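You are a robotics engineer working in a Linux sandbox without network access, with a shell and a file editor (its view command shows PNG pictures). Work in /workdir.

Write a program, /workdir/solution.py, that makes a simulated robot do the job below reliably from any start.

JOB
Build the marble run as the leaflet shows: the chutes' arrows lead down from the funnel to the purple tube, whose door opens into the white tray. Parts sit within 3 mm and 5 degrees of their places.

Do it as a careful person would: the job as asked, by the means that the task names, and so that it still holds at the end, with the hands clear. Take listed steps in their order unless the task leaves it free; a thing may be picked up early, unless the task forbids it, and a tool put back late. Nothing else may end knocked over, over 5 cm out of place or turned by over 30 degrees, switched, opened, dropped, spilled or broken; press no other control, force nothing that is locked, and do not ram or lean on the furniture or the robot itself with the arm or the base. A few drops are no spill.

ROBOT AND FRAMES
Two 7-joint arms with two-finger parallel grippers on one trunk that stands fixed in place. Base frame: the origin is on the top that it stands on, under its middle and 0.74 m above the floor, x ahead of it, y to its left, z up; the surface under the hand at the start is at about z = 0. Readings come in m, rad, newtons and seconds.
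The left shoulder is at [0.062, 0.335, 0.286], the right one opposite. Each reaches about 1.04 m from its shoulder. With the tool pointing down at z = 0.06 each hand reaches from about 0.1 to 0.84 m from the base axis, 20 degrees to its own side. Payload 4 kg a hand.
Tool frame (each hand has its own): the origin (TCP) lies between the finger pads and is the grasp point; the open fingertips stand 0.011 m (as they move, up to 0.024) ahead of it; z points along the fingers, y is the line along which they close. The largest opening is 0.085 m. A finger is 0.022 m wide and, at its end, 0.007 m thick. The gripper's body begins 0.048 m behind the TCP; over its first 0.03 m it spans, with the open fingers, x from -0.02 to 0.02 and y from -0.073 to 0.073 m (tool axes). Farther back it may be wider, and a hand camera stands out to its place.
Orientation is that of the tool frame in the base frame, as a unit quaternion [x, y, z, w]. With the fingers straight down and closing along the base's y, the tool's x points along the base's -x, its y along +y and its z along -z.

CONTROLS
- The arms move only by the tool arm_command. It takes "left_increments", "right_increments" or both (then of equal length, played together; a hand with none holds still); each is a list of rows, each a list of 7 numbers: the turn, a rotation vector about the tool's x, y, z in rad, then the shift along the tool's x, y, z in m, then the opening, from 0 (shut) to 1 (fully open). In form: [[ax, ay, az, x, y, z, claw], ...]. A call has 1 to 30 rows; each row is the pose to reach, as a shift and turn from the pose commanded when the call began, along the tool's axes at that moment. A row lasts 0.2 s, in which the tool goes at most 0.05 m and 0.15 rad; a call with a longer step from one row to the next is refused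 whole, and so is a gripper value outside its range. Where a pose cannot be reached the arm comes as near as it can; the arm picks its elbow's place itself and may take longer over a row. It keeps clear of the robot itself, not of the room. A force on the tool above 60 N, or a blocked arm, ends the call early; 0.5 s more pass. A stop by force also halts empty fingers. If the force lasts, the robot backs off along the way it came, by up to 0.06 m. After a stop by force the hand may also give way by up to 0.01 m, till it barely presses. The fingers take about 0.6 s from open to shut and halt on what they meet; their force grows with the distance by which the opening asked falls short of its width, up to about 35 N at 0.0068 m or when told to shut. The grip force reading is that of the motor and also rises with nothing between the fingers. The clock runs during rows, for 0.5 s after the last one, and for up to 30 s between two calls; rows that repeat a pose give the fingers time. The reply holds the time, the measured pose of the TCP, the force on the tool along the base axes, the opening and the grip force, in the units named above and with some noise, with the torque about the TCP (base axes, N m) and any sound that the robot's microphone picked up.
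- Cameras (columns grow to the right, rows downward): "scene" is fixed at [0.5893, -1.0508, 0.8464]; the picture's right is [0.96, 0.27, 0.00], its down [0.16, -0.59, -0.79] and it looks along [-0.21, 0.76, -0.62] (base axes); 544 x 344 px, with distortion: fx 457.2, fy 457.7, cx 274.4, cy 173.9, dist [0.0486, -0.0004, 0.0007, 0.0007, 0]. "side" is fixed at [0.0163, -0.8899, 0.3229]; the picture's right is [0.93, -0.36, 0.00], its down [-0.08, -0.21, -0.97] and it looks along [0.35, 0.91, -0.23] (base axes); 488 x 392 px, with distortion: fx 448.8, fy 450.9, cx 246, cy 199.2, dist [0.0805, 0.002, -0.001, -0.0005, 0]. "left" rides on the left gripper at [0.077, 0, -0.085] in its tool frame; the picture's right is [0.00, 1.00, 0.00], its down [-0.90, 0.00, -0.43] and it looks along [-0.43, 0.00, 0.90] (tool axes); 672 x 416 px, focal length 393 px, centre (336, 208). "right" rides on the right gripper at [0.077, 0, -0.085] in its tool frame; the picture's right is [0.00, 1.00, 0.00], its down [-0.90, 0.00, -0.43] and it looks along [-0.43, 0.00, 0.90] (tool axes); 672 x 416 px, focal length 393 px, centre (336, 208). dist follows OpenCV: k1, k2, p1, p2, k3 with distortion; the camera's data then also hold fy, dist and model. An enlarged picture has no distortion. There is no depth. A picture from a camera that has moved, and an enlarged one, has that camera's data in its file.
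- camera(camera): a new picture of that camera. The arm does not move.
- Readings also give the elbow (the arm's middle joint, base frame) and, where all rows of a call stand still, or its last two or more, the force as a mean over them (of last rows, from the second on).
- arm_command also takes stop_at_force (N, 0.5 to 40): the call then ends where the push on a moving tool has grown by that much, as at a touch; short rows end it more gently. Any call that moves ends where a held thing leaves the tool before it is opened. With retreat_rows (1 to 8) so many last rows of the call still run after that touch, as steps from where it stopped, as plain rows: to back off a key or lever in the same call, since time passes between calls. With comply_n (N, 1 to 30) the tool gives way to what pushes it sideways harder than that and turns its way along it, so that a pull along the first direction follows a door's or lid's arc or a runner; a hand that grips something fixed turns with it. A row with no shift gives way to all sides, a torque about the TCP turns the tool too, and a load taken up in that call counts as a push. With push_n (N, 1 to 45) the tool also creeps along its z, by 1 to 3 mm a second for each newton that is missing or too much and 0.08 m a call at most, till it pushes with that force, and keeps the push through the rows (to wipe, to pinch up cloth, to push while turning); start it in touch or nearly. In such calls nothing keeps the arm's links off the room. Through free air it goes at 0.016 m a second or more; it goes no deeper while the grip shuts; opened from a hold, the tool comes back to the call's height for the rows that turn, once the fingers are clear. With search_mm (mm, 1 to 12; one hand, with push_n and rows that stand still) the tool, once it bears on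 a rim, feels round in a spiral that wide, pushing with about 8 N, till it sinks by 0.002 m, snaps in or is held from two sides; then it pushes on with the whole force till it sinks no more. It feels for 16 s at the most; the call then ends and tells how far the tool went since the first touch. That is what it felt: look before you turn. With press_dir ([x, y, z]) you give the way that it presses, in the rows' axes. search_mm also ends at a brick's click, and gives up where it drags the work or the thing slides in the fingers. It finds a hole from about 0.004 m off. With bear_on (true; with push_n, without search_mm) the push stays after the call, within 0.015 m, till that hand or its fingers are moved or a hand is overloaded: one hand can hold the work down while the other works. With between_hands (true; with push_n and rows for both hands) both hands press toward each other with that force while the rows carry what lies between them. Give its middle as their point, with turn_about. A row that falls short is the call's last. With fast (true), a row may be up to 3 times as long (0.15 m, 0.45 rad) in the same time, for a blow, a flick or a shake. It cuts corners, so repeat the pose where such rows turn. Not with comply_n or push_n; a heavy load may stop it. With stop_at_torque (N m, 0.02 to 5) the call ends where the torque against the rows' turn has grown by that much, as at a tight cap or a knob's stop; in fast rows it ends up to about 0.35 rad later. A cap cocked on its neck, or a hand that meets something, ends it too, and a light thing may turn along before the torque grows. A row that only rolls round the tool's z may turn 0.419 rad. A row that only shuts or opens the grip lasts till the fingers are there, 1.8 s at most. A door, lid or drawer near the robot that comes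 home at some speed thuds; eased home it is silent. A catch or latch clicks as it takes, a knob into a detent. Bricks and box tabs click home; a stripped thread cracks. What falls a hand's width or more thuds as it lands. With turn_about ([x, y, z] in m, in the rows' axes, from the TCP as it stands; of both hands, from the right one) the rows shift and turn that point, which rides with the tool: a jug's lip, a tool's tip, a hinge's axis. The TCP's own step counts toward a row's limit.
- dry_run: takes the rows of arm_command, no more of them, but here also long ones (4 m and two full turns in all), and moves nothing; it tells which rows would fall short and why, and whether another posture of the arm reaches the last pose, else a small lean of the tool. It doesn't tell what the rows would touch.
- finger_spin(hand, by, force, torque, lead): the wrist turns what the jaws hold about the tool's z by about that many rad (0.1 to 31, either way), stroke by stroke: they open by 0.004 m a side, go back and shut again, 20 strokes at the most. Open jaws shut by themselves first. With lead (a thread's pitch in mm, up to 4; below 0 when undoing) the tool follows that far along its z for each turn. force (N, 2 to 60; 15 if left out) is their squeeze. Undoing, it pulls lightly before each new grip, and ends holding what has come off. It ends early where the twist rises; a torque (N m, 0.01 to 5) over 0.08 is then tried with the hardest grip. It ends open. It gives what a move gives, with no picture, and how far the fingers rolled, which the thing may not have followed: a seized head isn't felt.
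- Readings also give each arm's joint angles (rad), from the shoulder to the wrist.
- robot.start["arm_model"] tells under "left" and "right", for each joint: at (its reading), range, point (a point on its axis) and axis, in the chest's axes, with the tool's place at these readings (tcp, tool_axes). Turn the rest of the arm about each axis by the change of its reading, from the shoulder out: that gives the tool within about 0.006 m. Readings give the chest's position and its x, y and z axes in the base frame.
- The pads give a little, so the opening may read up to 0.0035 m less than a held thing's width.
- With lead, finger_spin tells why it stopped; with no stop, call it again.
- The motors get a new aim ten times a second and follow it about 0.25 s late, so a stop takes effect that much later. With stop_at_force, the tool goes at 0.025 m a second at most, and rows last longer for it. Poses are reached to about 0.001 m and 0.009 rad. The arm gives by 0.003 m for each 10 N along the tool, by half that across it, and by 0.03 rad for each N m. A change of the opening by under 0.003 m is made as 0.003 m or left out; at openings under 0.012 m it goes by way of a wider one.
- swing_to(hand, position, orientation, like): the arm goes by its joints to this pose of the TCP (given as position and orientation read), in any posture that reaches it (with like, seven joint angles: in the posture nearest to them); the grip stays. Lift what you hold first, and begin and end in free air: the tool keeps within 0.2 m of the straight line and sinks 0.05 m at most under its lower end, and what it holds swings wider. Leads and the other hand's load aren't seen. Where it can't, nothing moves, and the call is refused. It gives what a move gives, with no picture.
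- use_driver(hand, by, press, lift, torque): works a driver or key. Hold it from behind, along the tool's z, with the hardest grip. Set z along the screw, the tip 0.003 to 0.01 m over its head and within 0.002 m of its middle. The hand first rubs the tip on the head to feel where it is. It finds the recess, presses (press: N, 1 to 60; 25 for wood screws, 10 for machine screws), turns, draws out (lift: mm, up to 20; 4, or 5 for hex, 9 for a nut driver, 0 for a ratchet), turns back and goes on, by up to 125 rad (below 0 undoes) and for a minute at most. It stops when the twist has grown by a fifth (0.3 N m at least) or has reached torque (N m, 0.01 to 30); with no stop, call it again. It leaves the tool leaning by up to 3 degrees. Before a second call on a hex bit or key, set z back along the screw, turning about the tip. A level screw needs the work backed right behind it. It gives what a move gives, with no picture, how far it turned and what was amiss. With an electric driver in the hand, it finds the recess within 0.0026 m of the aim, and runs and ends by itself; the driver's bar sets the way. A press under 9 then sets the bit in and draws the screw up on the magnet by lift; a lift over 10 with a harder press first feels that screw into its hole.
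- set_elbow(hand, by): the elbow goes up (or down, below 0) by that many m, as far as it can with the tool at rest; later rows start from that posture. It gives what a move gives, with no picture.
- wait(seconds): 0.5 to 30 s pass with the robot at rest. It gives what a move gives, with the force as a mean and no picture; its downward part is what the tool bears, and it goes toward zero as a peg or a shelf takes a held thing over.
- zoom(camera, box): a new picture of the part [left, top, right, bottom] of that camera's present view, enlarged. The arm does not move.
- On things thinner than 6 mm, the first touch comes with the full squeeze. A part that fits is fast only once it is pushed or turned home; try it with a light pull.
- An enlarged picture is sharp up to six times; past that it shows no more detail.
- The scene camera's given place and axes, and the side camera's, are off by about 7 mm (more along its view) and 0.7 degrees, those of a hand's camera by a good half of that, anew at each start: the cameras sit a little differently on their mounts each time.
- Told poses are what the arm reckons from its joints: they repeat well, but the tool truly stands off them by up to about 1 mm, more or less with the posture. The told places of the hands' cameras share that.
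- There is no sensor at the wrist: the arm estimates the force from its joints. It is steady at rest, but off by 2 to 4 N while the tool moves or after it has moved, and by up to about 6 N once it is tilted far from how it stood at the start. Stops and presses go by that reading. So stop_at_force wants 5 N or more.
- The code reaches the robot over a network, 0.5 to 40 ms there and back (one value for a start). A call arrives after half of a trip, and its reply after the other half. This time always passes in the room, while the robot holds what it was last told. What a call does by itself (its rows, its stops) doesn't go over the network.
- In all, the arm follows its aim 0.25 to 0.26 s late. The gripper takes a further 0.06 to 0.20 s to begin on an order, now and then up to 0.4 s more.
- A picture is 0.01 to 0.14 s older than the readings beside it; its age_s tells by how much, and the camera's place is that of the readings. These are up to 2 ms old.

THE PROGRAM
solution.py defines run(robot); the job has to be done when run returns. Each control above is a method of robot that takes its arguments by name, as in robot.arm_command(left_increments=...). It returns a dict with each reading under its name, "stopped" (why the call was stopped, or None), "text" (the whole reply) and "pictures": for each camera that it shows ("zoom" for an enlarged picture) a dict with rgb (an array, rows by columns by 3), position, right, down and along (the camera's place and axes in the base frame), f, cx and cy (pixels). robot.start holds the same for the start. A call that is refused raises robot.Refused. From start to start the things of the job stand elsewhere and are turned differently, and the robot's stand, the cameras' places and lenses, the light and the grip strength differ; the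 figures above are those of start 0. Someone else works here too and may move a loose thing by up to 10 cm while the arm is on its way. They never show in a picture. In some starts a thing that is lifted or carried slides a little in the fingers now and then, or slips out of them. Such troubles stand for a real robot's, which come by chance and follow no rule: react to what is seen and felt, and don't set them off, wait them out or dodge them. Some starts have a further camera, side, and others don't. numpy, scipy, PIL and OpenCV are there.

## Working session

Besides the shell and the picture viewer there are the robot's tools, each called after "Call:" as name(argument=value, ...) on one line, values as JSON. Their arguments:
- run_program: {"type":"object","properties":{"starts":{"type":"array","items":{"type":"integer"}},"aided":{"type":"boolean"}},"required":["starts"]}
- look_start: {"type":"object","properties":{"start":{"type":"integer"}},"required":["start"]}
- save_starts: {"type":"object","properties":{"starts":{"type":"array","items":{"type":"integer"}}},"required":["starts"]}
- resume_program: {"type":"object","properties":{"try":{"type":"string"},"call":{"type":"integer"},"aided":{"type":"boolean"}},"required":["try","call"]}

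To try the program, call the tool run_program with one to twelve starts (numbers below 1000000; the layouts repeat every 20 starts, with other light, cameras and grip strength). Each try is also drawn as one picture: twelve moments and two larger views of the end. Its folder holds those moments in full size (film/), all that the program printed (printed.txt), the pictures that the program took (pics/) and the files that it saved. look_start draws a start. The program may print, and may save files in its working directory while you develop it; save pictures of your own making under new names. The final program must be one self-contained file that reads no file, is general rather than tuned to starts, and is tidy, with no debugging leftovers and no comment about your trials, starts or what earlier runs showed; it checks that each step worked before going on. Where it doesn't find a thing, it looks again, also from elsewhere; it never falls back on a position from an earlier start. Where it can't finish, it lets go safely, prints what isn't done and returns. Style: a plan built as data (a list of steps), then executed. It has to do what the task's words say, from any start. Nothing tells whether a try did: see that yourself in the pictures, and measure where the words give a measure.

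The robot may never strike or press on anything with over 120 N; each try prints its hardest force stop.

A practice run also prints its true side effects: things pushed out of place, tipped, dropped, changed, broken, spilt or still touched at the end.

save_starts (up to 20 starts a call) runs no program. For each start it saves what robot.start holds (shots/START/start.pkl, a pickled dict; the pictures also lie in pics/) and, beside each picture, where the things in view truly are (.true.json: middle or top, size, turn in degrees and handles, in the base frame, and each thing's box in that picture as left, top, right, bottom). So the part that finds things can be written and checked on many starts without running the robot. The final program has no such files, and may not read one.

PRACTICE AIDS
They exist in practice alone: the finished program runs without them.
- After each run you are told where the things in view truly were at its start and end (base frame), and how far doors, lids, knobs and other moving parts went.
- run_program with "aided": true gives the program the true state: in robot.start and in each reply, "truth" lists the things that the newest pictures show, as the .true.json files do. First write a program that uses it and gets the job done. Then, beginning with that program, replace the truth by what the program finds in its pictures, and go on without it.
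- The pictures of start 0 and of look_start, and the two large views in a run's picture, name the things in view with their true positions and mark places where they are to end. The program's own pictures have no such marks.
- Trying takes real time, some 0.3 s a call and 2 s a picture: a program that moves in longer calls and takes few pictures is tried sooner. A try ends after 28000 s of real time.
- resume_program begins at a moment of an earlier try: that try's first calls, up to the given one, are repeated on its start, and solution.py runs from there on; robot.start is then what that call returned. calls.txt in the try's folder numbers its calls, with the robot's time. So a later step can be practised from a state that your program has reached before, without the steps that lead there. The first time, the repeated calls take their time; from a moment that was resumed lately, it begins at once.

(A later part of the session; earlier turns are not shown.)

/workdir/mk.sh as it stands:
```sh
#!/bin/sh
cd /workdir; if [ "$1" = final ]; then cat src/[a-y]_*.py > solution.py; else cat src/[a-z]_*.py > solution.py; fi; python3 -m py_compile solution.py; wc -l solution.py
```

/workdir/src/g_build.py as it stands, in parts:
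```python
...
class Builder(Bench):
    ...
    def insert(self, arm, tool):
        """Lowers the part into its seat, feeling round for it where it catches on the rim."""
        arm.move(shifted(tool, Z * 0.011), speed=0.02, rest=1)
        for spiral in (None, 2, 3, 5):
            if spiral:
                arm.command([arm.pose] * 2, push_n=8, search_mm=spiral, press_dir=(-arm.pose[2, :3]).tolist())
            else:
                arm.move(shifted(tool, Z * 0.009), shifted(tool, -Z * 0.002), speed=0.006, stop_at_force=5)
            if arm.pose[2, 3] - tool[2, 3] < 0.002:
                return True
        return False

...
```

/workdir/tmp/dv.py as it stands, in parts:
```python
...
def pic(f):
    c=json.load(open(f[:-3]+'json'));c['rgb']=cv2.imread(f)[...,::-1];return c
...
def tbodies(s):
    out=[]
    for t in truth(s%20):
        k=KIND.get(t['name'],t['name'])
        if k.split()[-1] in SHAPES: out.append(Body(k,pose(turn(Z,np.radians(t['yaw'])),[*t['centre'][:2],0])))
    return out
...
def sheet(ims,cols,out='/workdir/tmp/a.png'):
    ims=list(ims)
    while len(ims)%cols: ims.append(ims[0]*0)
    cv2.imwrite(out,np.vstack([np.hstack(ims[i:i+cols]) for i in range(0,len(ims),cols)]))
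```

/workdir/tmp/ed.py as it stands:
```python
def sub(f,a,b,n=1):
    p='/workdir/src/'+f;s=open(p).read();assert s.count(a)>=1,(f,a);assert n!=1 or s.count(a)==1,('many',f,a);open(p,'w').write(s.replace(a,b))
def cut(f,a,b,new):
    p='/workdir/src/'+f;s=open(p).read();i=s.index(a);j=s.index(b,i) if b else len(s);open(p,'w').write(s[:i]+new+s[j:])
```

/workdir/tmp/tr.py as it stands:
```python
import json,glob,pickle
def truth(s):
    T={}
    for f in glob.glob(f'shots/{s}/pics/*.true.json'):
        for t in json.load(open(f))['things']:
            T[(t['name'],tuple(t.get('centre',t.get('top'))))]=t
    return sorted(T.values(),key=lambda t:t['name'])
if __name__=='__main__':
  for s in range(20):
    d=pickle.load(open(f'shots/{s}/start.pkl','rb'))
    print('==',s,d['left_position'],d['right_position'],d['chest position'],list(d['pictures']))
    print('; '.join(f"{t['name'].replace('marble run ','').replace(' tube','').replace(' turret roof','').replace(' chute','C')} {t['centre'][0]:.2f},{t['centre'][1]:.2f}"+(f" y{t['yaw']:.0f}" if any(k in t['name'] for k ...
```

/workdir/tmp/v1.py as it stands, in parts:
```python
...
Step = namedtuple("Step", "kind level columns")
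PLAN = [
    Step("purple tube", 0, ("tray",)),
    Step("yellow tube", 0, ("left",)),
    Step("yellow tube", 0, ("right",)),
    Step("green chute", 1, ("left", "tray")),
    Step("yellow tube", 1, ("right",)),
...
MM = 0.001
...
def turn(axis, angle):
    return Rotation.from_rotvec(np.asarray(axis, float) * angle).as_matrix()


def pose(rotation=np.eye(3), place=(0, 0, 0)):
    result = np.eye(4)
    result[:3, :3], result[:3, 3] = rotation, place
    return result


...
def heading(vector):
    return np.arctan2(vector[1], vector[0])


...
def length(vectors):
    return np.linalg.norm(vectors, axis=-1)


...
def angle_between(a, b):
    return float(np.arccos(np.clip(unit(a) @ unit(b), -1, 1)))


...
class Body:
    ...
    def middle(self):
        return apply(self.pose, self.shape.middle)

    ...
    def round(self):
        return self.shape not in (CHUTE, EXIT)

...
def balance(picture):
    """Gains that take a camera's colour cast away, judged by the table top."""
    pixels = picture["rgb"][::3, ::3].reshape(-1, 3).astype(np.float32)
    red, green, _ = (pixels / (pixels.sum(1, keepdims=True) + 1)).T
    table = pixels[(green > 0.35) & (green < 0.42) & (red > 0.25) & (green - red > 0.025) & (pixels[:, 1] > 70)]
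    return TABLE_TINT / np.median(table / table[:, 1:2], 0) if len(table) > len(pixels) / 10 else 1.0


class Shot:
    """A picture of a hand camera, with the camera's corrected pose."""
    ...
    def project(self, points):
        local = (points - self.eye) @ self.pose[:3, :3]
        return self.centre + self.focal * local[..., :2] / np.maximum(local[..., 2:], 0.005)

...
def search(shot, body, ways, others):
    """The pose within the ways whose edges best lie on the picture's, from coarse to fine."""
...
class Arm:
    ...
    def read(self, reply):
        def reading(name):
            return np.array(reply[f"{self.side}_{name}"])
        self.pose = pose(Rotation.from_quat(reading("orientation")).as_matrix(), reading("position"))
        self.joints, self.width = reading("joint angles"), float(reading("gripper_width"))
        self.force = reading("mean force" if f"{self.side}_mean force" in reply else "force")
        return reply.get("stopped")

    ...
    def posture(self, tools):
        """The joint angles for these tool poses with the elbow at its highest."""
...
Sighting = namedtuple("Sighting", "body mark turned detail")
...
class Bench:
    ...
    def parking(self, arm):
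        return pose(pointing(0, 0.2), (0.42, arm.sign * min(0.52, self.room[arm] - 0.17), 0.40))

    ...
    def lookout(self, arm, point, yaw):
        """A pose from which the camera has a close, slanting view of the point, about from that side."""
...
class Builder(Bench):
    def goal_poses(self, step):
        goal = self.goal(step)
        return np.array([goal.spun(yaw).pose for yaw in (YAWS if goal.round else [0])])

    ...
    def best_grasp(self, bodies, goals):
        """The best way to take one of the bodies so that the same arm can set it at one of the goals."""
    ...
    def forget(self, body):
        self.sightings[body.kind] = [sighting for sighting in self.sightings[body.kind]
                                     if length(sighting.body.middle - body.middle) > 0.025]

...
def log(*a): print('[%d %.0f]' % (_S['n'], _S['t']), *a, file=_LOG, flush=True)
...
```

```bash
cd /workdir && cat > tmp/plan.py <<'E'
from dv import *
from multiprocessing import Pool
def one(s):
    class R: start=pickle.load(open(f'shots/{s}/start.pkl','rb'))
    b=Builder(R);T=tbodies(s);b.base=[x for x in T if x.form=='base'][0]
    ys=max(x.middle[1] for x in T)
    b.room[b.arms[0]]=max(.5,b.base.pose[1,3]+.45,ys+.15);b.room[b.arms[1]]=.7
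    for a in b.arms: a.pose=b.parking(a);a.joints=a.posture(a.pose)
    for x in T:
        if x.form!='base': b.sightings[x.kind].append(Sighting(x,1,True,1))
    out=[]
    for st in PLAN:
        bodies=[x.body for x in b.sightings[st.kind]]
        if not bodies: out.append(st.kind[0]+'?')
        else:
            g=b.best_grasp(bodies,b.goal_poses(st))
            if g is None: out.append('**'+st.kind+'**');b.forget(bodies[0])
            else:
                try: b.lookout(g.arm,g.body.middle,heading(g.tool[:,0]));e=''
                except Trouble: e='NOLOOK'
                out.append('%s%s%d/%.1f%s'%(st.kind[0],g.arm.side[0].upper(),round(np.degrees(np.arcsin(g.tool[2,0]))),g.cost,e));b.forget(g.body)
        b.done.append(st)
    return '%d %.2f '%(s,b.room[b.arms[0]])+' '.join(out)
if __name__=='__main__':
    for l in Pool(4).map(one,range(20)): print(l)
E
nproc; time python3 tmp/plan.py
```

```text
2
0 0.50 pL0/2.7 yR0/2.5 yR-12/3.2 gL0/2.8 yR-12/3.2 bR0/2.9 yR-12/3.4 oL0/2.6 yR-36/4.5 pR0/2.6 rL0/2.8 pR0/2.8 tR0/2.4
1 0.50 pR-12/3.3 yR0/2.5 yL0/2.6 gL0/2.8 yR0/2.7 bL-12/3.6 yR-12/3.2 oL0/2.5 yR-24/3.9 pR0/2.5 rL-12/3.4 pL0/2.8 tR-12/3.7
2 0.50 pR0/3.4 yR0/2.4 yL0/2.5 gL0/2.5 yR0/2.5 bL-24/4.0 yR-24/3.8 oL0/2.6 yR-24/3.9 pR0/2.6 rL0/3.0 pR-12/3.0 tR0/2.8
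3 0.52 pL0/3.4 yR0/2.5 yL0/2.6 gL0/3.2 yR0/2.7 bR0/2.9 yL0/2.7 oL0/2.6 yL0/2.6 pR0/2.6 **red chute** pL0/2.7 tR-36/4.6
4 0.50 pL-12/3.5 yR0/2.9 yR-12/3.4 gL-12/3.2 yL-12/3.4 **blue chute** yR-24/3.8 oL0/2.8 yR-24/4.1 pL-12/3.0 rL-24/3.7 pR-24/4.1 tR0/2.6
5 0.60 pL0/3.4 yR0/2.5 yL0/2.6 gL-12/3.9 yL0/2.6 **blue chute** yL-12/3.2 oL0/2.9 yL-24/3.7 pR0/2.7 **red chute** pL0/2.8 tR-36/4.7
6 0.65 pL0/3.4 yR0/2.6 yL-24/4.0 gL-12/3.5 yL-24/4.0 **blue chute** yR0/2.7 oL0/3.0 yL-12/3.4 pL-12/3.4 rL-12/3.5 pL0/2.9 tL0/2.9
7 0.50 pR12/4.4 yR0/2.4 yL0/2.5 gL-12/3.5 yL0/2.6 bL-24/3.9 yR-24/4.0 oL12/3.5 yR-24/4.1 pR0/2.5 rL-12/3.1 pR0/2.8 tR0/2.9
8 0.50 pL0/3.4 yL0/2.5 yL0/2.6 gL0/3.5 yL0/2.6 **blue chute** yR-24/3.8 oL0/2.4 yL-24/5.2 pL0/2.6 rL-12/3.2 pR-36/4.7 tR0/2.4
9 0.50 pL0/3.4 yR0/2.4 yR0/2.5 gL0/2.9 yL0/2.7 **blue chute** yR0/2.8 oL0/2.6 yR-12/3.2 pL0/2.7 rL-12/3.1 pR-24/4.1 tR-12/2.9
10 0.52 pL0/2.8 yL0/2.5 yL0/2.6 gL0/2.9 yL0/2.6 bR12/3.4NOLOOK yL0/2.6 oL0/2.6 yR-12/3.7 pL0/2.7 rL-24/3.8 pR-12/3.6 tL-12/3.1
11 0.62 pR0/3.2 yL0/2.6 yR0/2.5 gL0/3.4 yL0/2.6 bL-24/3.7 yL0/2.7 oL0/2.6 yL0/2.8 pL0/2.8 rL-24/3.9 pR12/3.3 tL0/2.7
12 0.50 pL0/2.6 yL0/2.5 yR0/2.5 gL-12/4.1 yL0/2.6 bL-24/4.0 yR-24/3.9 oL0/2.8 yR-24/4.3 pR-12/3.0 rL-24/3.7 pL-12/3.1 tL0/2.6
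13 0.50 pR0/2.7 yR0/2.5 yR0/2.6 gL0/4.4 yL0/2.8 bL-12/4.3 yR-12/3.2 oL0/2.6 yR-24/4.0 pL0/2.7 rL-12/3.0 pR0/2.8 tR-24/3.7
14 0.50 pR-24/4.5 yR0/2.4 yL0/2.5 gL-12/4.6 yR0/2.7 **blue chute** yL-12/3.1 oL0/2.7 yR-36/4.5 pR0/2.6 rL-12/3.2 pL0/2.8 tR-24/4.2
15 0.60 **purple tube** yL0/2.6 yL0/2.6 gL-12/3.1 yL0/2.6 **blue chute** yR0/2.7 oL0/2.6 yR-36/4.7 pL0/2.8 rL-24/4.2 pL0/2.8 tL0/3.0
16 0.64 pL-12/3.6 yL0/2.6 yR0/2.5 gL0/2.6 yL0/2.7 bL-36/4.5 yR0/2.8 oL0/2.8 yL0/2.8 pR0/2.7 rL-12/3.4 pL0/2.8 tL0/2.7
17 0.58 pR0/3.0 yL0/2.5 yL0/2.6 gL0/2.7 yL0/2.6 **blue chute** yR0/2.8 oL0/2.6 yL-12/3.2 pL0/2.7 rL-24/3.9 pR0/2.7 tL0/2.7
18 0.50 pR0/2.8 yR0/2.5 yR0/2.6 gL0/2.7 yL0/2.7 bR0/2.9 yR-12/3.3 oL0/2.6 yR-24/3.9 pL0/2.7 rL0/2.9 pR-12/3.0 tL0/2.6
19 0.50 pR-12/3.5 yR0/2.5 yL0/2.6 gL-24/3.8 yR0/2.7 bL-12/3.3 yR0/2.7 oL-12/3.0 yR-24/3.8 pR0/2.8 rL0/2.6 pR-36/4.8 tR0/2.4
real	2m12.208s
user	4m2.595s
sys	0m1.556s
```

```bash
cd /workdir && cat > tmp/e5.py <<'E'
from ed import *
sub('g_build.py',"if arm.pose[2, 3] - tool[2, 3] < 0.002:","if arm.pose[2, 3] - tool[2, 3] < 0.0025:")
E
python3 tmp/e5.py && ./mk.sh
```

```text
1399 solution.py
```

Call:
run_program(starts=[1,2,7,11])

```text
start 1: the program ran to its end; ended at 532 s after 297 calls; force stops 0; side effects: none; picture: runs/012_start1/film.png
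truly, at the start (base frame, m): marble run base middle [0.387, -0.061, 0.015], turned -85.0 degrees; purple exit tube middle [0.264, -0.388, 0.022], turned 153.0 degrees; yellow tube middle [0.202, -0.241, 0.022], turned -6.0 degrees; yellow tube middle [0.374, -0.346, 0.022], turned -41.0 degrees; yellow tube middle [0.293, -0.289, 0.022], turned 161.0 degrees; yellow tube middle [0.335, -0.192, 0.022], turned -75.0 degrees; yellow tube middle [0.437, -0.271, 0.022], turned 157.0 degrees; green chute middle [0.192, -0.019, 0.022], turned 82.0 degrees; blue chute middle [0.152, 0.147, 0.022], turned -103.0 degrees; orange chute middle [0.442, 0.199, 0.022], turned 71.0 degrees; red chute middle [0.306, 0.186, 0.022], turned 60.0 degrees; teal funnel middle [0.144, -0.157, 0.019], turned -21.0 degrees; pink turret roof middle [0.516, -0.445, 0.019], turned -163.0 degrees; pink turret roof middle [0.416, -0.205, 0.019], turned -114.0 degrees; marble run leaflet middle [0.658, -0.049, 0.133], turned -93.0 degrees; jupiter ball middle [0.421, -0.525, 0.052], turned -170.0 degrees
truly, at the end (base frame, m): marble run base middle [0.386, -0.061, 0.015], turned -85.0 degrees; purple exit tube middle [0.361, -0.063, 0.04], turned -174.0 degrees; yellow tube middle [0.451, 0.0, 0.148], turned -61.0 degrees; yellow tube middle [0.46, -0.109, 0.076], turned -5.0 degrees; yellow tube middle [0.361, -0.062, 0.112], turned -165.0 degrees; yellow tube middle [0.461, -0.11, 0.04], turned -57.0 degrees; yellow tube middle [0.452, 0.0, 0.04], turned -169.0 degrees; green chute middle [0.406, -0.031, 0.076], turned -145.0 degrees; blue chute middle [0.456, -0.054, 0.112], turned 95.0 degrees; orange chute middle [0.41, -0.086, 0.148], turned -25.0 degrees; red chute middle [0.406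, -0.031, 0.184], turned -146.0 degrees; teal funnel middle [0.451, 0.0, 0.217], turned 44.0 degrees; pink turret roof middle [0.361, -0.062, 0.217], turned -114.0 degrees; pink turret roof middle [0.46, -0.109, 0.181], turned -109.0 degrees; jupiter ball middle [0.421, -0.525, 0.052], turned -170.0 degrees; venus ball middle [0.423, -0.587, 0.038], turned 110.0 degrees
13 of 13

start 2: the program ran to its end; ended at 624 s after 344 calls; force stops 0; side effects: none; picture: runs/012_start2/film.png
truly, at the start (base frame, m): marble run base middle [0.374, -0.129, 0.015], turned -88.0 degrees; purple exit tube middle [0.443, -0.328, 0.022], turned -3.0 degrees; yellow tube middle [0.222, -0.289, 0.022], turned -27.0 degrees; yellow tube middle [0.201, -0.09, 0.022], turned 87.0 degrees; yellow tube middle [0.55, -0.354, 0.022], turned 57.0 degrees; yellow tube middle [0.145, -0.179, 0.022], turned -44.0 degrees; yellow tube middle [0.41, -0.411, 0.022], turned 44.0 degrees; green chute middle [0.403, 0.131, 0.022], turned -90.0 degrees; blue chute middle [0.133, 0.149, 0.022], turned -10.0 degrees; orange chute middle [0.507, 0.08, 0.022], turned 97.0 degrees; red chute middle [0.171, -0.019, 0.022], turned 10.0 degrees; teal funnel middle [0.329, -0.442, 0.019], turned 10.0 degrees; pink turret roof middle [0.502, -0.258, 0.019], turned 123.0 degrees; pink turret roof middle [0.339, -0.304, 0.019], turned -159.0 degrees; marble run leaflet middle [0.676, -0.056, 0.133], turned -90.0 degrees; jupiter ball middle [0.421, -0.575, 0.052], turned -170.0 degrees
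truly, at the end (base frame, m): marble run base middle [0.374, -0.129, 0.015], turned -88.0 degrees; purple exit tube middle [0.349, -0.13, 0.04], turned -177.0 degrees; yellow tube middle [0.35, -0.13, 0.112], turned -9.0 degrees; yellow tube middle [0.447, -0.181, 0.04], turned 134.0 degrees; yellow tube middle [0.442, -0.071, 0.04], turned 89.0 degrees; yellow tube middle [0.442, -0.071, 0.148], turned -72.0 degrees; yellow tube middle [0.447, -0.181, 0.076], turned 76.0 degrees; green chute middle [0.396, -0.101, 0.076], turned -148.0 degrees; blue chute middle [0.445, -0.126, 0.112], turned 92.0 degrees; orange chute middle [0.399, -0.156, 0.148], turned -28.0 degrees; red chute middle [0.396, -0.101, 0.184], turned -147.0 degrees; teal funnel middle [0.443, -0.07, 0.217], turned 72.0 degrees; pink turret roof middle [0.447, -0.181, 0.181], turned 140.0 degrees; pink turret roof middle [0.35, -0.13, 0.217], turned -126.0 degrees; jupiter ball middle [0.421, -0.575, 0.052], turned -170.0 degrees; venus ball middle [0.423, -0.637, 0.038], turned 110.0 degrees
purple tube: no purple tube was seen well enough to take it
red chute: the fingers did not close on the red chute as they should
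13 of 13

start 7: the program ran to its end; ended at 279 s after 182 calls; force stops 0; side effects: none; picture: runs/012_start7/film.png
truly, at the start (base frame, m): marble run base middle [0.387, -0.016, 0.015], turned -90.0 degrees; purple exit tube middle [0.278, -0.235, 0.022], turned 92.0 degrees; yellow tube middle [0.166, -0.222, 0.022], turned 168.0 degrees; yellow tube middle [0.489, -0.394, 0.022], turned 75.0 degrees; yellow tube middle [0.194, -0.047, 0.022], turned 160.0 degrees; yellow tube middle [0.2, -0.376, 0.022], turned 109.0 degrees; yellow tube middle [0.291, -0.152, 0.022], turned -145.0 degrees; green chute middle [0.139, 0.125, 0.022], turned 97.0 degrees; blue chute middle [0.215, 0.208, 0.022], turned -94.0 degrees; orange chute middle [0.405, 0.186, 0.022], turned 105.0 degrees; red chute middle [0.312, 0.229, 0.022], turned 108.0 degrees; teal funnel middle [0.347, -0.269, 0.019], turned 4.0 degrees; pink turret roof middle [0.379, -0.409, 0.019], turned 168.0 degrees; pink turret roof middle [0.465, -0.27, 0.019], turned -66.0 degrees; jupiter ball middle [0.421, -0.475, 0.052], turned -170.0 degrees; marble run leaflet middle [0.643, 0.087, 0.133], turned -97.0 degrees
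truly, at the end (base frame, m): marble run base middle [0.387, -0.016, 0.015], turned -90.0 degrees; purple exit tube middle [0.278, -0.235, 0.022], turned 92.0 degrees; yellow tube middle [0.166, -0.222, 0.022], turned 168.0 degrees; yellow tube middle [0.489, -0.394, 0.022], turned 75.0 degrees; yellow tube middle [0.194, -0.047, 0.022], turned 160.0 degrees; yellow tube middle [0.2, -0.376, 0.022], turned 109.0 degrees; yellow tube middle [0.291, -0.152, 0.022], turned -145.0 degrees; green chute middle [0.139, 0.125, 0.022], turned 97.0 degrees; blue chute middle [0.215, 0.208, 0.022], turned -94.0 degrees; orange chute middle [0.405, 0.186, 0.022], turned 105.0 degrees; red chute middle [0.312, 0.229, 0.022], turned 108.0 degrees; teal funnel middle [0.347, -0.269, 0.019], turned 4.0 degrees; pink turret roof middle [0.379, -0.409, 0.019], turned 168.0 degrees; pink turret roof middle [0.465, -0.27, 0.019], turned -66.0 degrees; jupiter ball middle [0.421, -0.475, 0.052], turned -170.0 degrees; venus ball middle [0.423, -0.537, 0.038], turned 110.0 degrees
purple tube: no purple tube was seen well enough to take it
purple tube: no purple tube was seen well enough to take it
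purple tube: no purple tube was seen well enough to take it
purple tube: no purple tube was seen well enough to take it
purple tube: no purple tube was seen well enough to take it
purple tube: no purple tube was seen well enough to take it
0 of 13

start 11: the program ran to its end; ended at 524 s after 301 calls; force stops 0; side effects: none; picture: runs/012_start11/film.png
truly, at the start (base frame, m): marble run base middle [0.358, 0.158, 0.015], turned -91.0 degrees; purple exit tube middle [0.491, -0.165, 0.022], turned -2.0 degrees; yellow tube middle [0.308, -0.06, 0.022], turned -100.0 degrees; yellow tube middle [0.372, -0.018, 0.022], turned -104.0 degrees; yellow tube middle [0.204, 0.029, 0.022], turned 31.0 degrees; yellow tube middle [0.408, -0.124, 0.022], turned 151.0 degrees; yellow tube middle [0.299, -0.159, 0.022], turned -22.0 degrees; green chute middle [0.363, 0.367, 0.022], turned -96.0 degrees; blue chute middle [0.238, 0.359, 0.022], turned -148.0 degrees; orange chute middle [0.453, 0.339, 0.022], turned 89.0 degrees; red chute middle [0.193, 0.47, 0.022], turned 166.0 degrees; teal funnel middle [0.133, -0.087, 0.019], turned -98.0 degrees; pink turret roof middle [0.374, -0.193, 0.019], turned 46.0 degrees; pink turret roof middle [0.184, 0.163, 0.019], turned 100.0 degrees; jupiter ball middle [0.421, -0.275, 0.052], turned -170.0 degrees; marble run leaflet middle [0.648, 0.219, 0.133], turned -93.0 degrees
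truly, at the end (base frame, m): marble run base middle [0.357, 0.157, 0.015], turned -91.0 degrees; purple exit tube middle [0.332, 0.158, 0.04], turned 179.0 degrees; yellow tube middle [0.426, 0.101, 0.076], turned -72.0 degrees; yellow tube middle [0.429, 0.211, 0.04], turned -90.0 degrees; yellow tube middle [0.428, 0.211, 0.148], turned 76.0 degrees; yellow tube middle [0.426, 0.101, 0.04], turned 166.0 degrees; yellow tube middle [0.332, 0.158, 0.112], turned 8.0 degrees; green chute middle [0.38, 0.185, 0.076], turned -151.0 degrees; blue chute middle [0.427, 0.156, 0.112], turned 89.0 degrees; orange chute middle [0.379, 0.13, 0.148], turned -31.0 degrees; red chute middle [0.379, 0.185, 0.184], turned -151.0 degrees; teal funnel middle [0.427, 0.211, 0.217], turned -39.0 degrees; pink turret roof middle [0.425, 0.101, 0.181], turned 75.0 degrees; pink turret roof middle [0.331, 0.158, 0.217], turned 84.0 degrees; sun ball middle [0.35, -0.721, 0.063], turned 30.0 degrees; saturn ball middle [0.423, -0.723, 0.048], turned 150.0 degrees
13 of 13
```

```bash
cd /workdir && cat > tmp/lg.sh <<'E'
#!/bin/sh
# brief log
grep -E "=====|TROUBLE|STOP|SOUND|SEARCH|search|pick |END|$2NOTHING" runs/$1/log.txt | sed -e "s/Step(kind=//; s/stopped in row.*//; s/np.float64//" | cut -c1-${3:-150}
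E
chmod +x tmp/lg.sh; for s in 1 11; do grep -c search runs/012_start$s/log.txt; tail -1 runs/012_start$s/log.txt; done; sed -n 1,30p runs/012_start2/log.txt | cut -c1-170 | grep -v "yellow\|chute\|roof"; grep -B4 -A8 "did not close" runs/012_start2/log.txt | cut -c1-170; sed -n 1,20p runs/012_start7/log.txt | cut -c1-170| grep -v "yellow\|chute\|roof"; ls runs/012_start7/pics | grep png | tr '\n' ' ' | cut -c1-600
```

```text
4
[297 532] END real 640 cpu 52 pics 81
3
[301 524] END real 615 cpu 51 pics 82
[32 55] cal right [-3.35  1.93  0.77] [-2.53 -6.34 13.35] wooden base [ 373.5 -128.7   13. ] yaw -87.5 lean 0.0 [np.float64(0.43), np.float64(0.7400000000000002)]
[50 87] cal left [-3.11 -1.52 -4.2 ] [-1.33 -8.81  3.91] wooden base [ 373.7 -128.9   13. ] yaw -87.7 lean 0.0 [np.float64(0.43), np.float64(0.7400000000000002)]
[50 87]    purple tube [ 443.  -327.1   22. ] yaw 0.0 lean 0.0 0.87 False
[50 87]    teal funnel [ 329.9 -442.    19. ] yaw 0.0 lean 0.0 0.86 True
[50 87] ===== Step(kind='purple tube', level=0, columns=('tray',))
[53 114] inspect right purple tube [ 443.  -327.1   22. ] yaw -120.0 lean 0.0 -> ('purple tube [ 442.8 -326.8   22. ] yaw 0.0 lean 0.0', np.float64(0.91), False)
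[55 116] inspect right purple tube [ 442.8 -326.8   22. ] yaw 120.0 lean 0.0 -> ('purple tube [ 442.6 -327.1   22. ] yaw 0.0 lean 0.0', np.float64(0.92), False)
[57 118] inspect right purple tube [ 442.6 -327.1   22. ] yaw 120.0 lean 0.0 -> ('purple tube [ 442.7 -326.7   22. ] yaw 0.0 lean 0.0', np.float64(0.91), False)
[59 119] inspect right purple tube [ 442.7 -326.7   22. ] yaw 120.0 lean 0.0 -> ('purple tube [ 442.8 -327.    22. ] yaw 0.0 lean 0.0', np.float64(0.92), False)
[61 121] inspect right purple tube [ 442.8 -327.    22. ] yaw 120.0 lean 0.0 -> ('purple tube [ 442.9 -326.8   22. ] yaw 0.0 lean 0.0', np.float64(0.92), False)
[63 123] inspect right purple tube [ 442.9 -326.8   22. ] yaw 120.0 lean 0.0 -> ('purple tube [ 442.9 -326.7   22. ] yaw 0.0 lean 0.0', np.float64(0.91), False)
[65 125] inspect right purple tube [ 442.9 -326.7   22. ] yaw 120.0 lean 0.0 -> ('purple tube [ 442.7 -327.    22. ] yaw 0.0 lean 0.0', np.float64(0.92), False)
[67 127] inspect right purple tube [ 442.7 -327.    22. ] yaw 120.0 lean 0.0 -> ('purple tube [ 442.8 -326.9   22. ] yaw 0.0 lean 0.0', np.float64(0.91), False)
[67 127] TROUBLE fetch no purple tube was seen well enough to take it
[73 137] inspect right purple tube [ 442.8 -326.9   22. ] yaw 120.0 lean 0.0 -> ('purple tube [ 442.8 -326.7   22. ] yaw 0.0 lean 0.0', np.float64(0.92), False)
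[76 142] inspect right purple tube [ 442.8 -326.7   22. ] yaw 120.0 lean 0.0 -> ('purple tube [ 443.  -327.1   22. ] yaw 0.0 lean 0.0', np.float64(0.92), False)
[79 149] inspect right purple tube [ 443.  -327.1   22. ] yaw -120.0 lean 0.0 -> ('purple tube [ 442.8 -327.1   22. ] yaw -2.5 lean 0.0', np.float64(0.91), True)
[79 149] pick right cost 0.95 yaw 163 tilt 0
[83 158] picked w 0.036
[266 474]     fit wooden base d(tool) [-2.98 -1.06  0.03] r [-0.   -0.01 -0.61] sup 0.89
[266 474] ===== Step(kind='red chute', level=4, columns=('left', 'tray'))
[269 481] inspect left red chute [171.2 -18.4  22. ] yaw 10.0 lean 0.0 -> ('red chute [171.8 -18.8  22. ] yaw 10.1 lean 0.0', np.float64(0.89), True)
[269 481] pick left cost 0.56 yaw 10 tilt 0
[272 488] TROUBLE pick the fingers did not close on the red chute as they should
[274 491] SEARCH red chute
[282 507] inspect right red chute [192.2  77.6  22. ] yaw 8.5 lean 0.0 -> ('red chute [192.1  77.8  22. ] yaw 8.7 lean 0.0', np.float64(0.89), True)
[282 507] pick right cost 0.36 yaw -171 tilt 0
[287 517] picked w 0.026
[290 523]     fit red chute d(tool) [-0.85 -0.89 -1.09] r [-0.   -1.32  0.4 ] sup 0.76
[290 523]     fit red chute d(tool) [-0.23 -0.71 -0.02] r [ 0.   -0.35  0.23] sup 0.75
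[290 523]   load [ 0.06 -0.42 34.08] [0.34 0.12]
[290 523]     fit yellow rim d(tool) [0.78 0.76 0.  ] r [ 0. -0. -0.] sup 0.91
[34 57] cal right [-4.26 -1.89  1.61] [-6.45 -3.49  0.64] wooden base [387.1 -16.1  13. ] yaw -90.0 lean 0.0 [np.float64(0.53), np.float64(0.7300000000000002)]
[51 88] cal left [ 2.2   2.19 -2.9 ] [-2.57  0.22  3.46] wooden base [387.3 -16.2  13. ] yaw -89.9 lean 0.0 [np.float64(0.53), np.float64(0.7300000000000002)]
[51 88]    purple tube [ 277.5 -235.8   22. ] yaw 0.0 lean 0.0 0.81 False
[51 88]    teal funnel [ 347.1 -269.5   19. ] yaw 0.0 lean 0.0 0.90 True
[51 88] ===== Step(kind='purple tube', level=0, columns=('tray',))
[54 116] inspect right purple tube [ 277.5 -235.8   22. ] yaw -180.0 lean 0.0 -> ('purple tube [ 277.8 -235.6   22. ] yaw 0.0 lean 0.0', np.float64(0.84), False)
[57 122] inspect right purple tube [ 277.8 -235.6   22. ] yaw -180.0 lean 0.0 -> ('purple tube [ 277.8 -236.4   22. ] yaw 0.0 lean 0.0', np.float64(0.86), False)
[59 124] inspect right purple tube [ 277.8 -236.4   22. ] yaw -180.0 lean 0.0 -> ('purple tube [ 277.8 -236.3   22. ] yaw 0.0 lean 0.0', np.float64(0.88), False)
[61 126] inspect right purple tube [ 277.8 -236.3   22. ] yaw -180.0 lean 0.0 -> ('purple tube [ 277.9 -236.2   22. ] yaw 0.0 lean 0.0', np.float64(0.87), False)
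000_left.png 000_right.png 000_scene.png 000_side.png 008_left.png 010_left.png 012_left.png 016_right.png 018_right.png 020_right.png 024_zoom.png 028_zoom.png 031_zoom.png 039_zoom.png 041_zoom.png 045_zoom.png 049_zoom.png 053_zoom.png 061_zoom.png 063_zoom.png 067_right.png 071_right.png 073_right.png 075_right.png 078_right.png 080_right.png 082_right.png 084_right.png 090_right.png 094_right.png 096_right.png 098_right.png 100_right.png 103_right.png 105_right.png 107_right.png 113_right.png 116_right.png 118_right.png 121_right.png 123_right.png 125_right.png 127_right.png 129_right.png
```

```bash
cd /workdir && cat >> tmp/dv.py <<'E'
import re
def runinfo(run):
    L=open(f'/workdir/runs/{run}/log.txt').read();M={};G={}
    for side,a,b in re.findall(r'cal (\w+) \[(.*?)\] \[(.*?)\]',L):
        M[side]=pose(turn(np.array(b.split(),float)*1e-3,1),np.array(a.split(),float)*MM)
        G[side]=balance(pic(sorted(glob.glob(f'/workdir/runs/{run}/pics/*{side}.png'))[1]))
    return M,G
def rshot(run,name,opening=.052,side=None):
    M,G=runinfo(run);side=side or name.split('_')[1].split('.')[0]
    return Shot(pic(f'/workdir/runs/{run}/pics/{name}'+('' if name.endswith('png') else '.png')),M[side],G[side],opening)
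E
cat > tmp/d1.py <<'E'
from dv import *
ims=[]
for run,s,names in (('012_start7',7,['067_right','071_right','073_right']),('012_start2',2,[f.split('/')[-1] for f in sorted(glob.glob('runs/012_start2/pics/*right.png'))[4:6]]+[sorted(glob.glob('runs/012_start2/pics/*right.png'))[14].split('/')[-1]])):
    t=[b for b in tbodies(s) if b.colour=='purple'][0]
    for n in names:
        sh=rshot(run,n);e=sh.eye-t.middle;print(n,np.degrees(heading(e)),np.degrees(angle_between(e,Z)),length(e))
        c=sh.project(t.middle);im=cv2.getRectSubPix(np.clip(sh.rgb[...,::-1]*1.8,0,255).astype(np.uint8),(130,130),tuple(map(float,c)));ims.append(cv2.resize(im,(400,400),interpolation=cv2.INTER_CUBIC))
sheet(ims,3)
E
python3 tmp/d1.py
```

```text
067_right 1.2043228487431406 28.20393756757003 0.22627834867972121
071_right 122.66665327755503 28.35234737926173 0.22742889588528462
073_right 123.10410743971994 28.114072219723738 0.22725569528402495
066_right.png 62.71870327770319 27.634957091897057 0.22794810753383343
068_right.png 61.87573371083903 27.63480230424626 0.22850942679743122
096_right.png 159.4237649109682 27.24481135935548 0.2287971915355167
```

View /workdir/tmp/a.png

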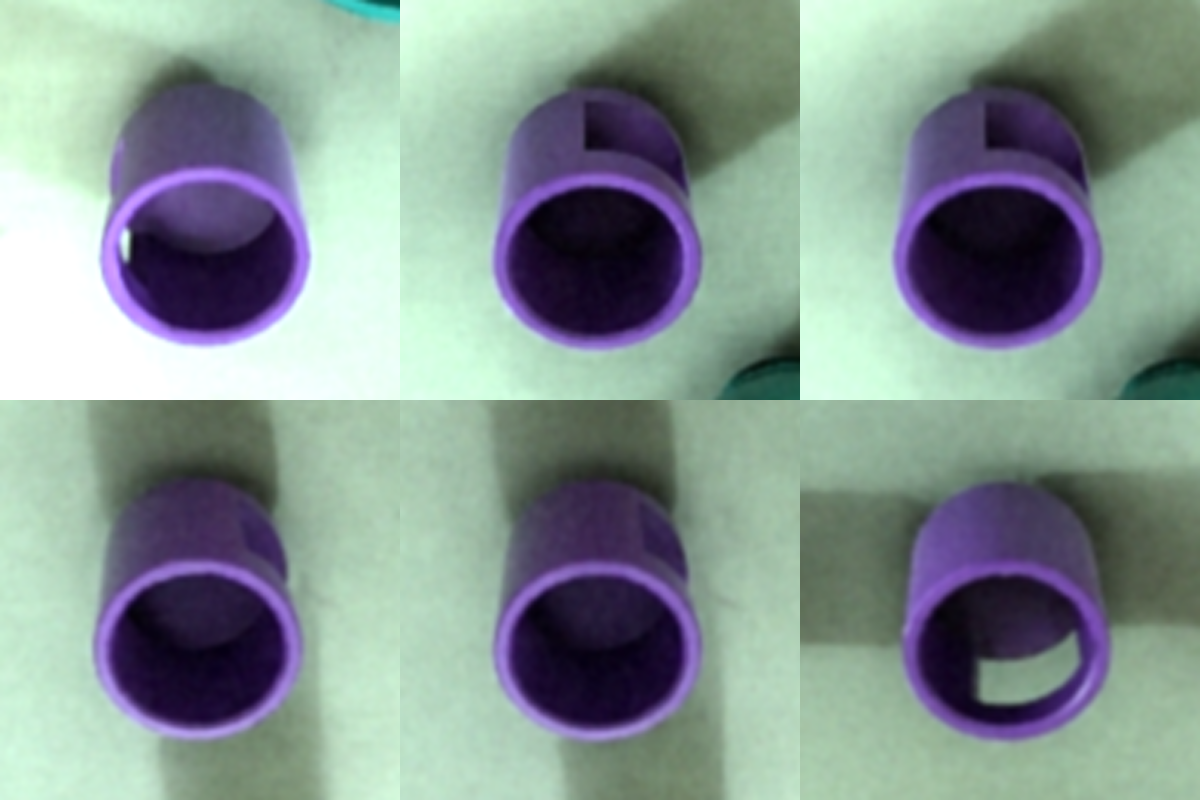

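```bash
cd /workdir && cat > tmp/st.py <<'E'
import re,sys,glob
for run in sys.argv[1:]:
  for f in sorted(glob.glob(f'/workdir/runs/{run}/log.txt')):
    print('#',f.split('/')[-2])
    for blk in open(f).read().split('=====')[1:]:
        k=re.search(r"kind='(.*?)', level=(\d)",blk);p=re.findall(r'pick (\w+) cost \S+ yaw (\S+) tilt (\S+)',blk)
        i=re.findall(r'INSERT (\w+) \[(.*?)\]\n.*?d\(tool\) \[(.*?)\] r \[(.*?)\] sup (\S+)',blk)
        n=len(re.findall(r'\] search',blk))
        if p and i:
            v=lambda s:' '.join('%5.1f'%float(x) for x in s.split())
            d=[float(x) for x in i[-1][2].split()];r=[abs(float(x)) for x in i[-1][3].split()]
            if n or abs(d[2])>2 or max(r)>2 or float(i[-1][4])<.7: print('%-13s'%k[1],k[2],p[-1][0][0],'%4s'%p[-1][2],'S'*n+' '*(3-n),v(i[-1][1]),'|',v(i[-1][2]),'|',v(i[-1][3]),i[-1][4])
E
python3 tmp/st.py 010_start0 012_start1 012_start2 012_start11; python3 -c "import scipy,numpy;print(scipy.__version__,numpy.__version__)"
```

```text
# 010_start0
yellow tube   0 r  -12 S    -1.0   0.3   0.4 |   1.3  -0.0   4.3 |   0.1   3.5  -0.0 0.90
yellow tube   0 r  -12 S    -0.7   0.3   0.2 |   0.6   0.2   4.5 |  -0.2   2.9   0.0 0.89
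red chute     4 l    0      -0.0  -0.2  -0.6 |  -2.2   0.2   2.1 |  -0.8  -1.6   0.0 0.81
pink roof     5 r    0      -0.0   0.3   0.9 |  -0.5   0.1   1.5 |   0.2  -2.7  -0.0 0.83
# 012_start1
purple tube   0 r  -12 S    -0.6  -0.2  -0.0 |   1.0  -1.4  -0.4 |   1.3   1.7  -0.3 0.88
yellow tube   0 r    0 S    -0.8  -0.1   0.2 |  -0.7  -0.4   1.0 |   0.8   0.4  -0.0 0.82
yellow tube   0 l    0 S     0.2   0.5  -0.2 |  -0.5   0.2  -0.1 |   0.3  -0.0  -0.0 0.85
blue chute    2 l  -24 S     0.8  -0.7  -1.5 |  -0.8  -0.4   0.8 |  -0.1  -1.1   0.1 0.85
yellow tube   2 r  -12      -0.1  -0.2  -0.6 |  -0.1  -0.4   5.3 |  -0.1   1.9   0.0 0.81
# 012_start2
purple tube   0 r    0 S    -1.2  -0.0   0.3 |  -0.4  -0.5   1.4 |   0.9   0.7  -0.0 0.84
yellow tube   0 r    0 S    -0.9  -0.1   0.4 |  -0.4  -0.1   1.8 |   0.3   0.5  -0.0 0.95
yellow tube   0 l    0       0.9  -0.6   0.6 |  -0.6  -0.4   2.1 |   0.0   0.3   0.0 0.82
green chute   1 l    0       0.1  -0.2  -0.7 |  -4.4   0.2   5.3 |  -0.1  -2.1   0.0 0.72
yellow tube   2 r  -24 S    -0.1   0.2  -0.1 |  -0.1  -0.4   1.5 |   0.8   0.2  -0.3 0.93
yellow tube   3 r  -24 S    -0.7   0.9   1.1 |  -0.4   0.7   1.9 |  -0.2   0.5   0.1 0.91
pink roof     5 r  -12 S    -0.3   0.9   1.1 |  -0.4   0.2   1.5 |  -0.1  -0.4   0.0 0.93
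# 012_start11
purple tube   0 r    0 S    -1.4   0.9   0.6 |  -1.0   0.2   1.4 |   0.6   0.9  -0.0 0.82
yellow tube   0 r    0 S    -0.7   0.8  -0.1 |  -0.2   0.3   1.3 |   0.2   0.5   0.0 0.90
yellow tube   0 r    0 S    -1.8   0.6  -0.2 |  -1.4  -0.1   1.1 |   0.2   0.6   0.0 0.85
yellow tube   1 l    0       0.0   0.7   1.0 |  -3.3   0.0   4.2 |   1.1  -2.0  -0.0 0.81
1.16.1 2.3.5
```

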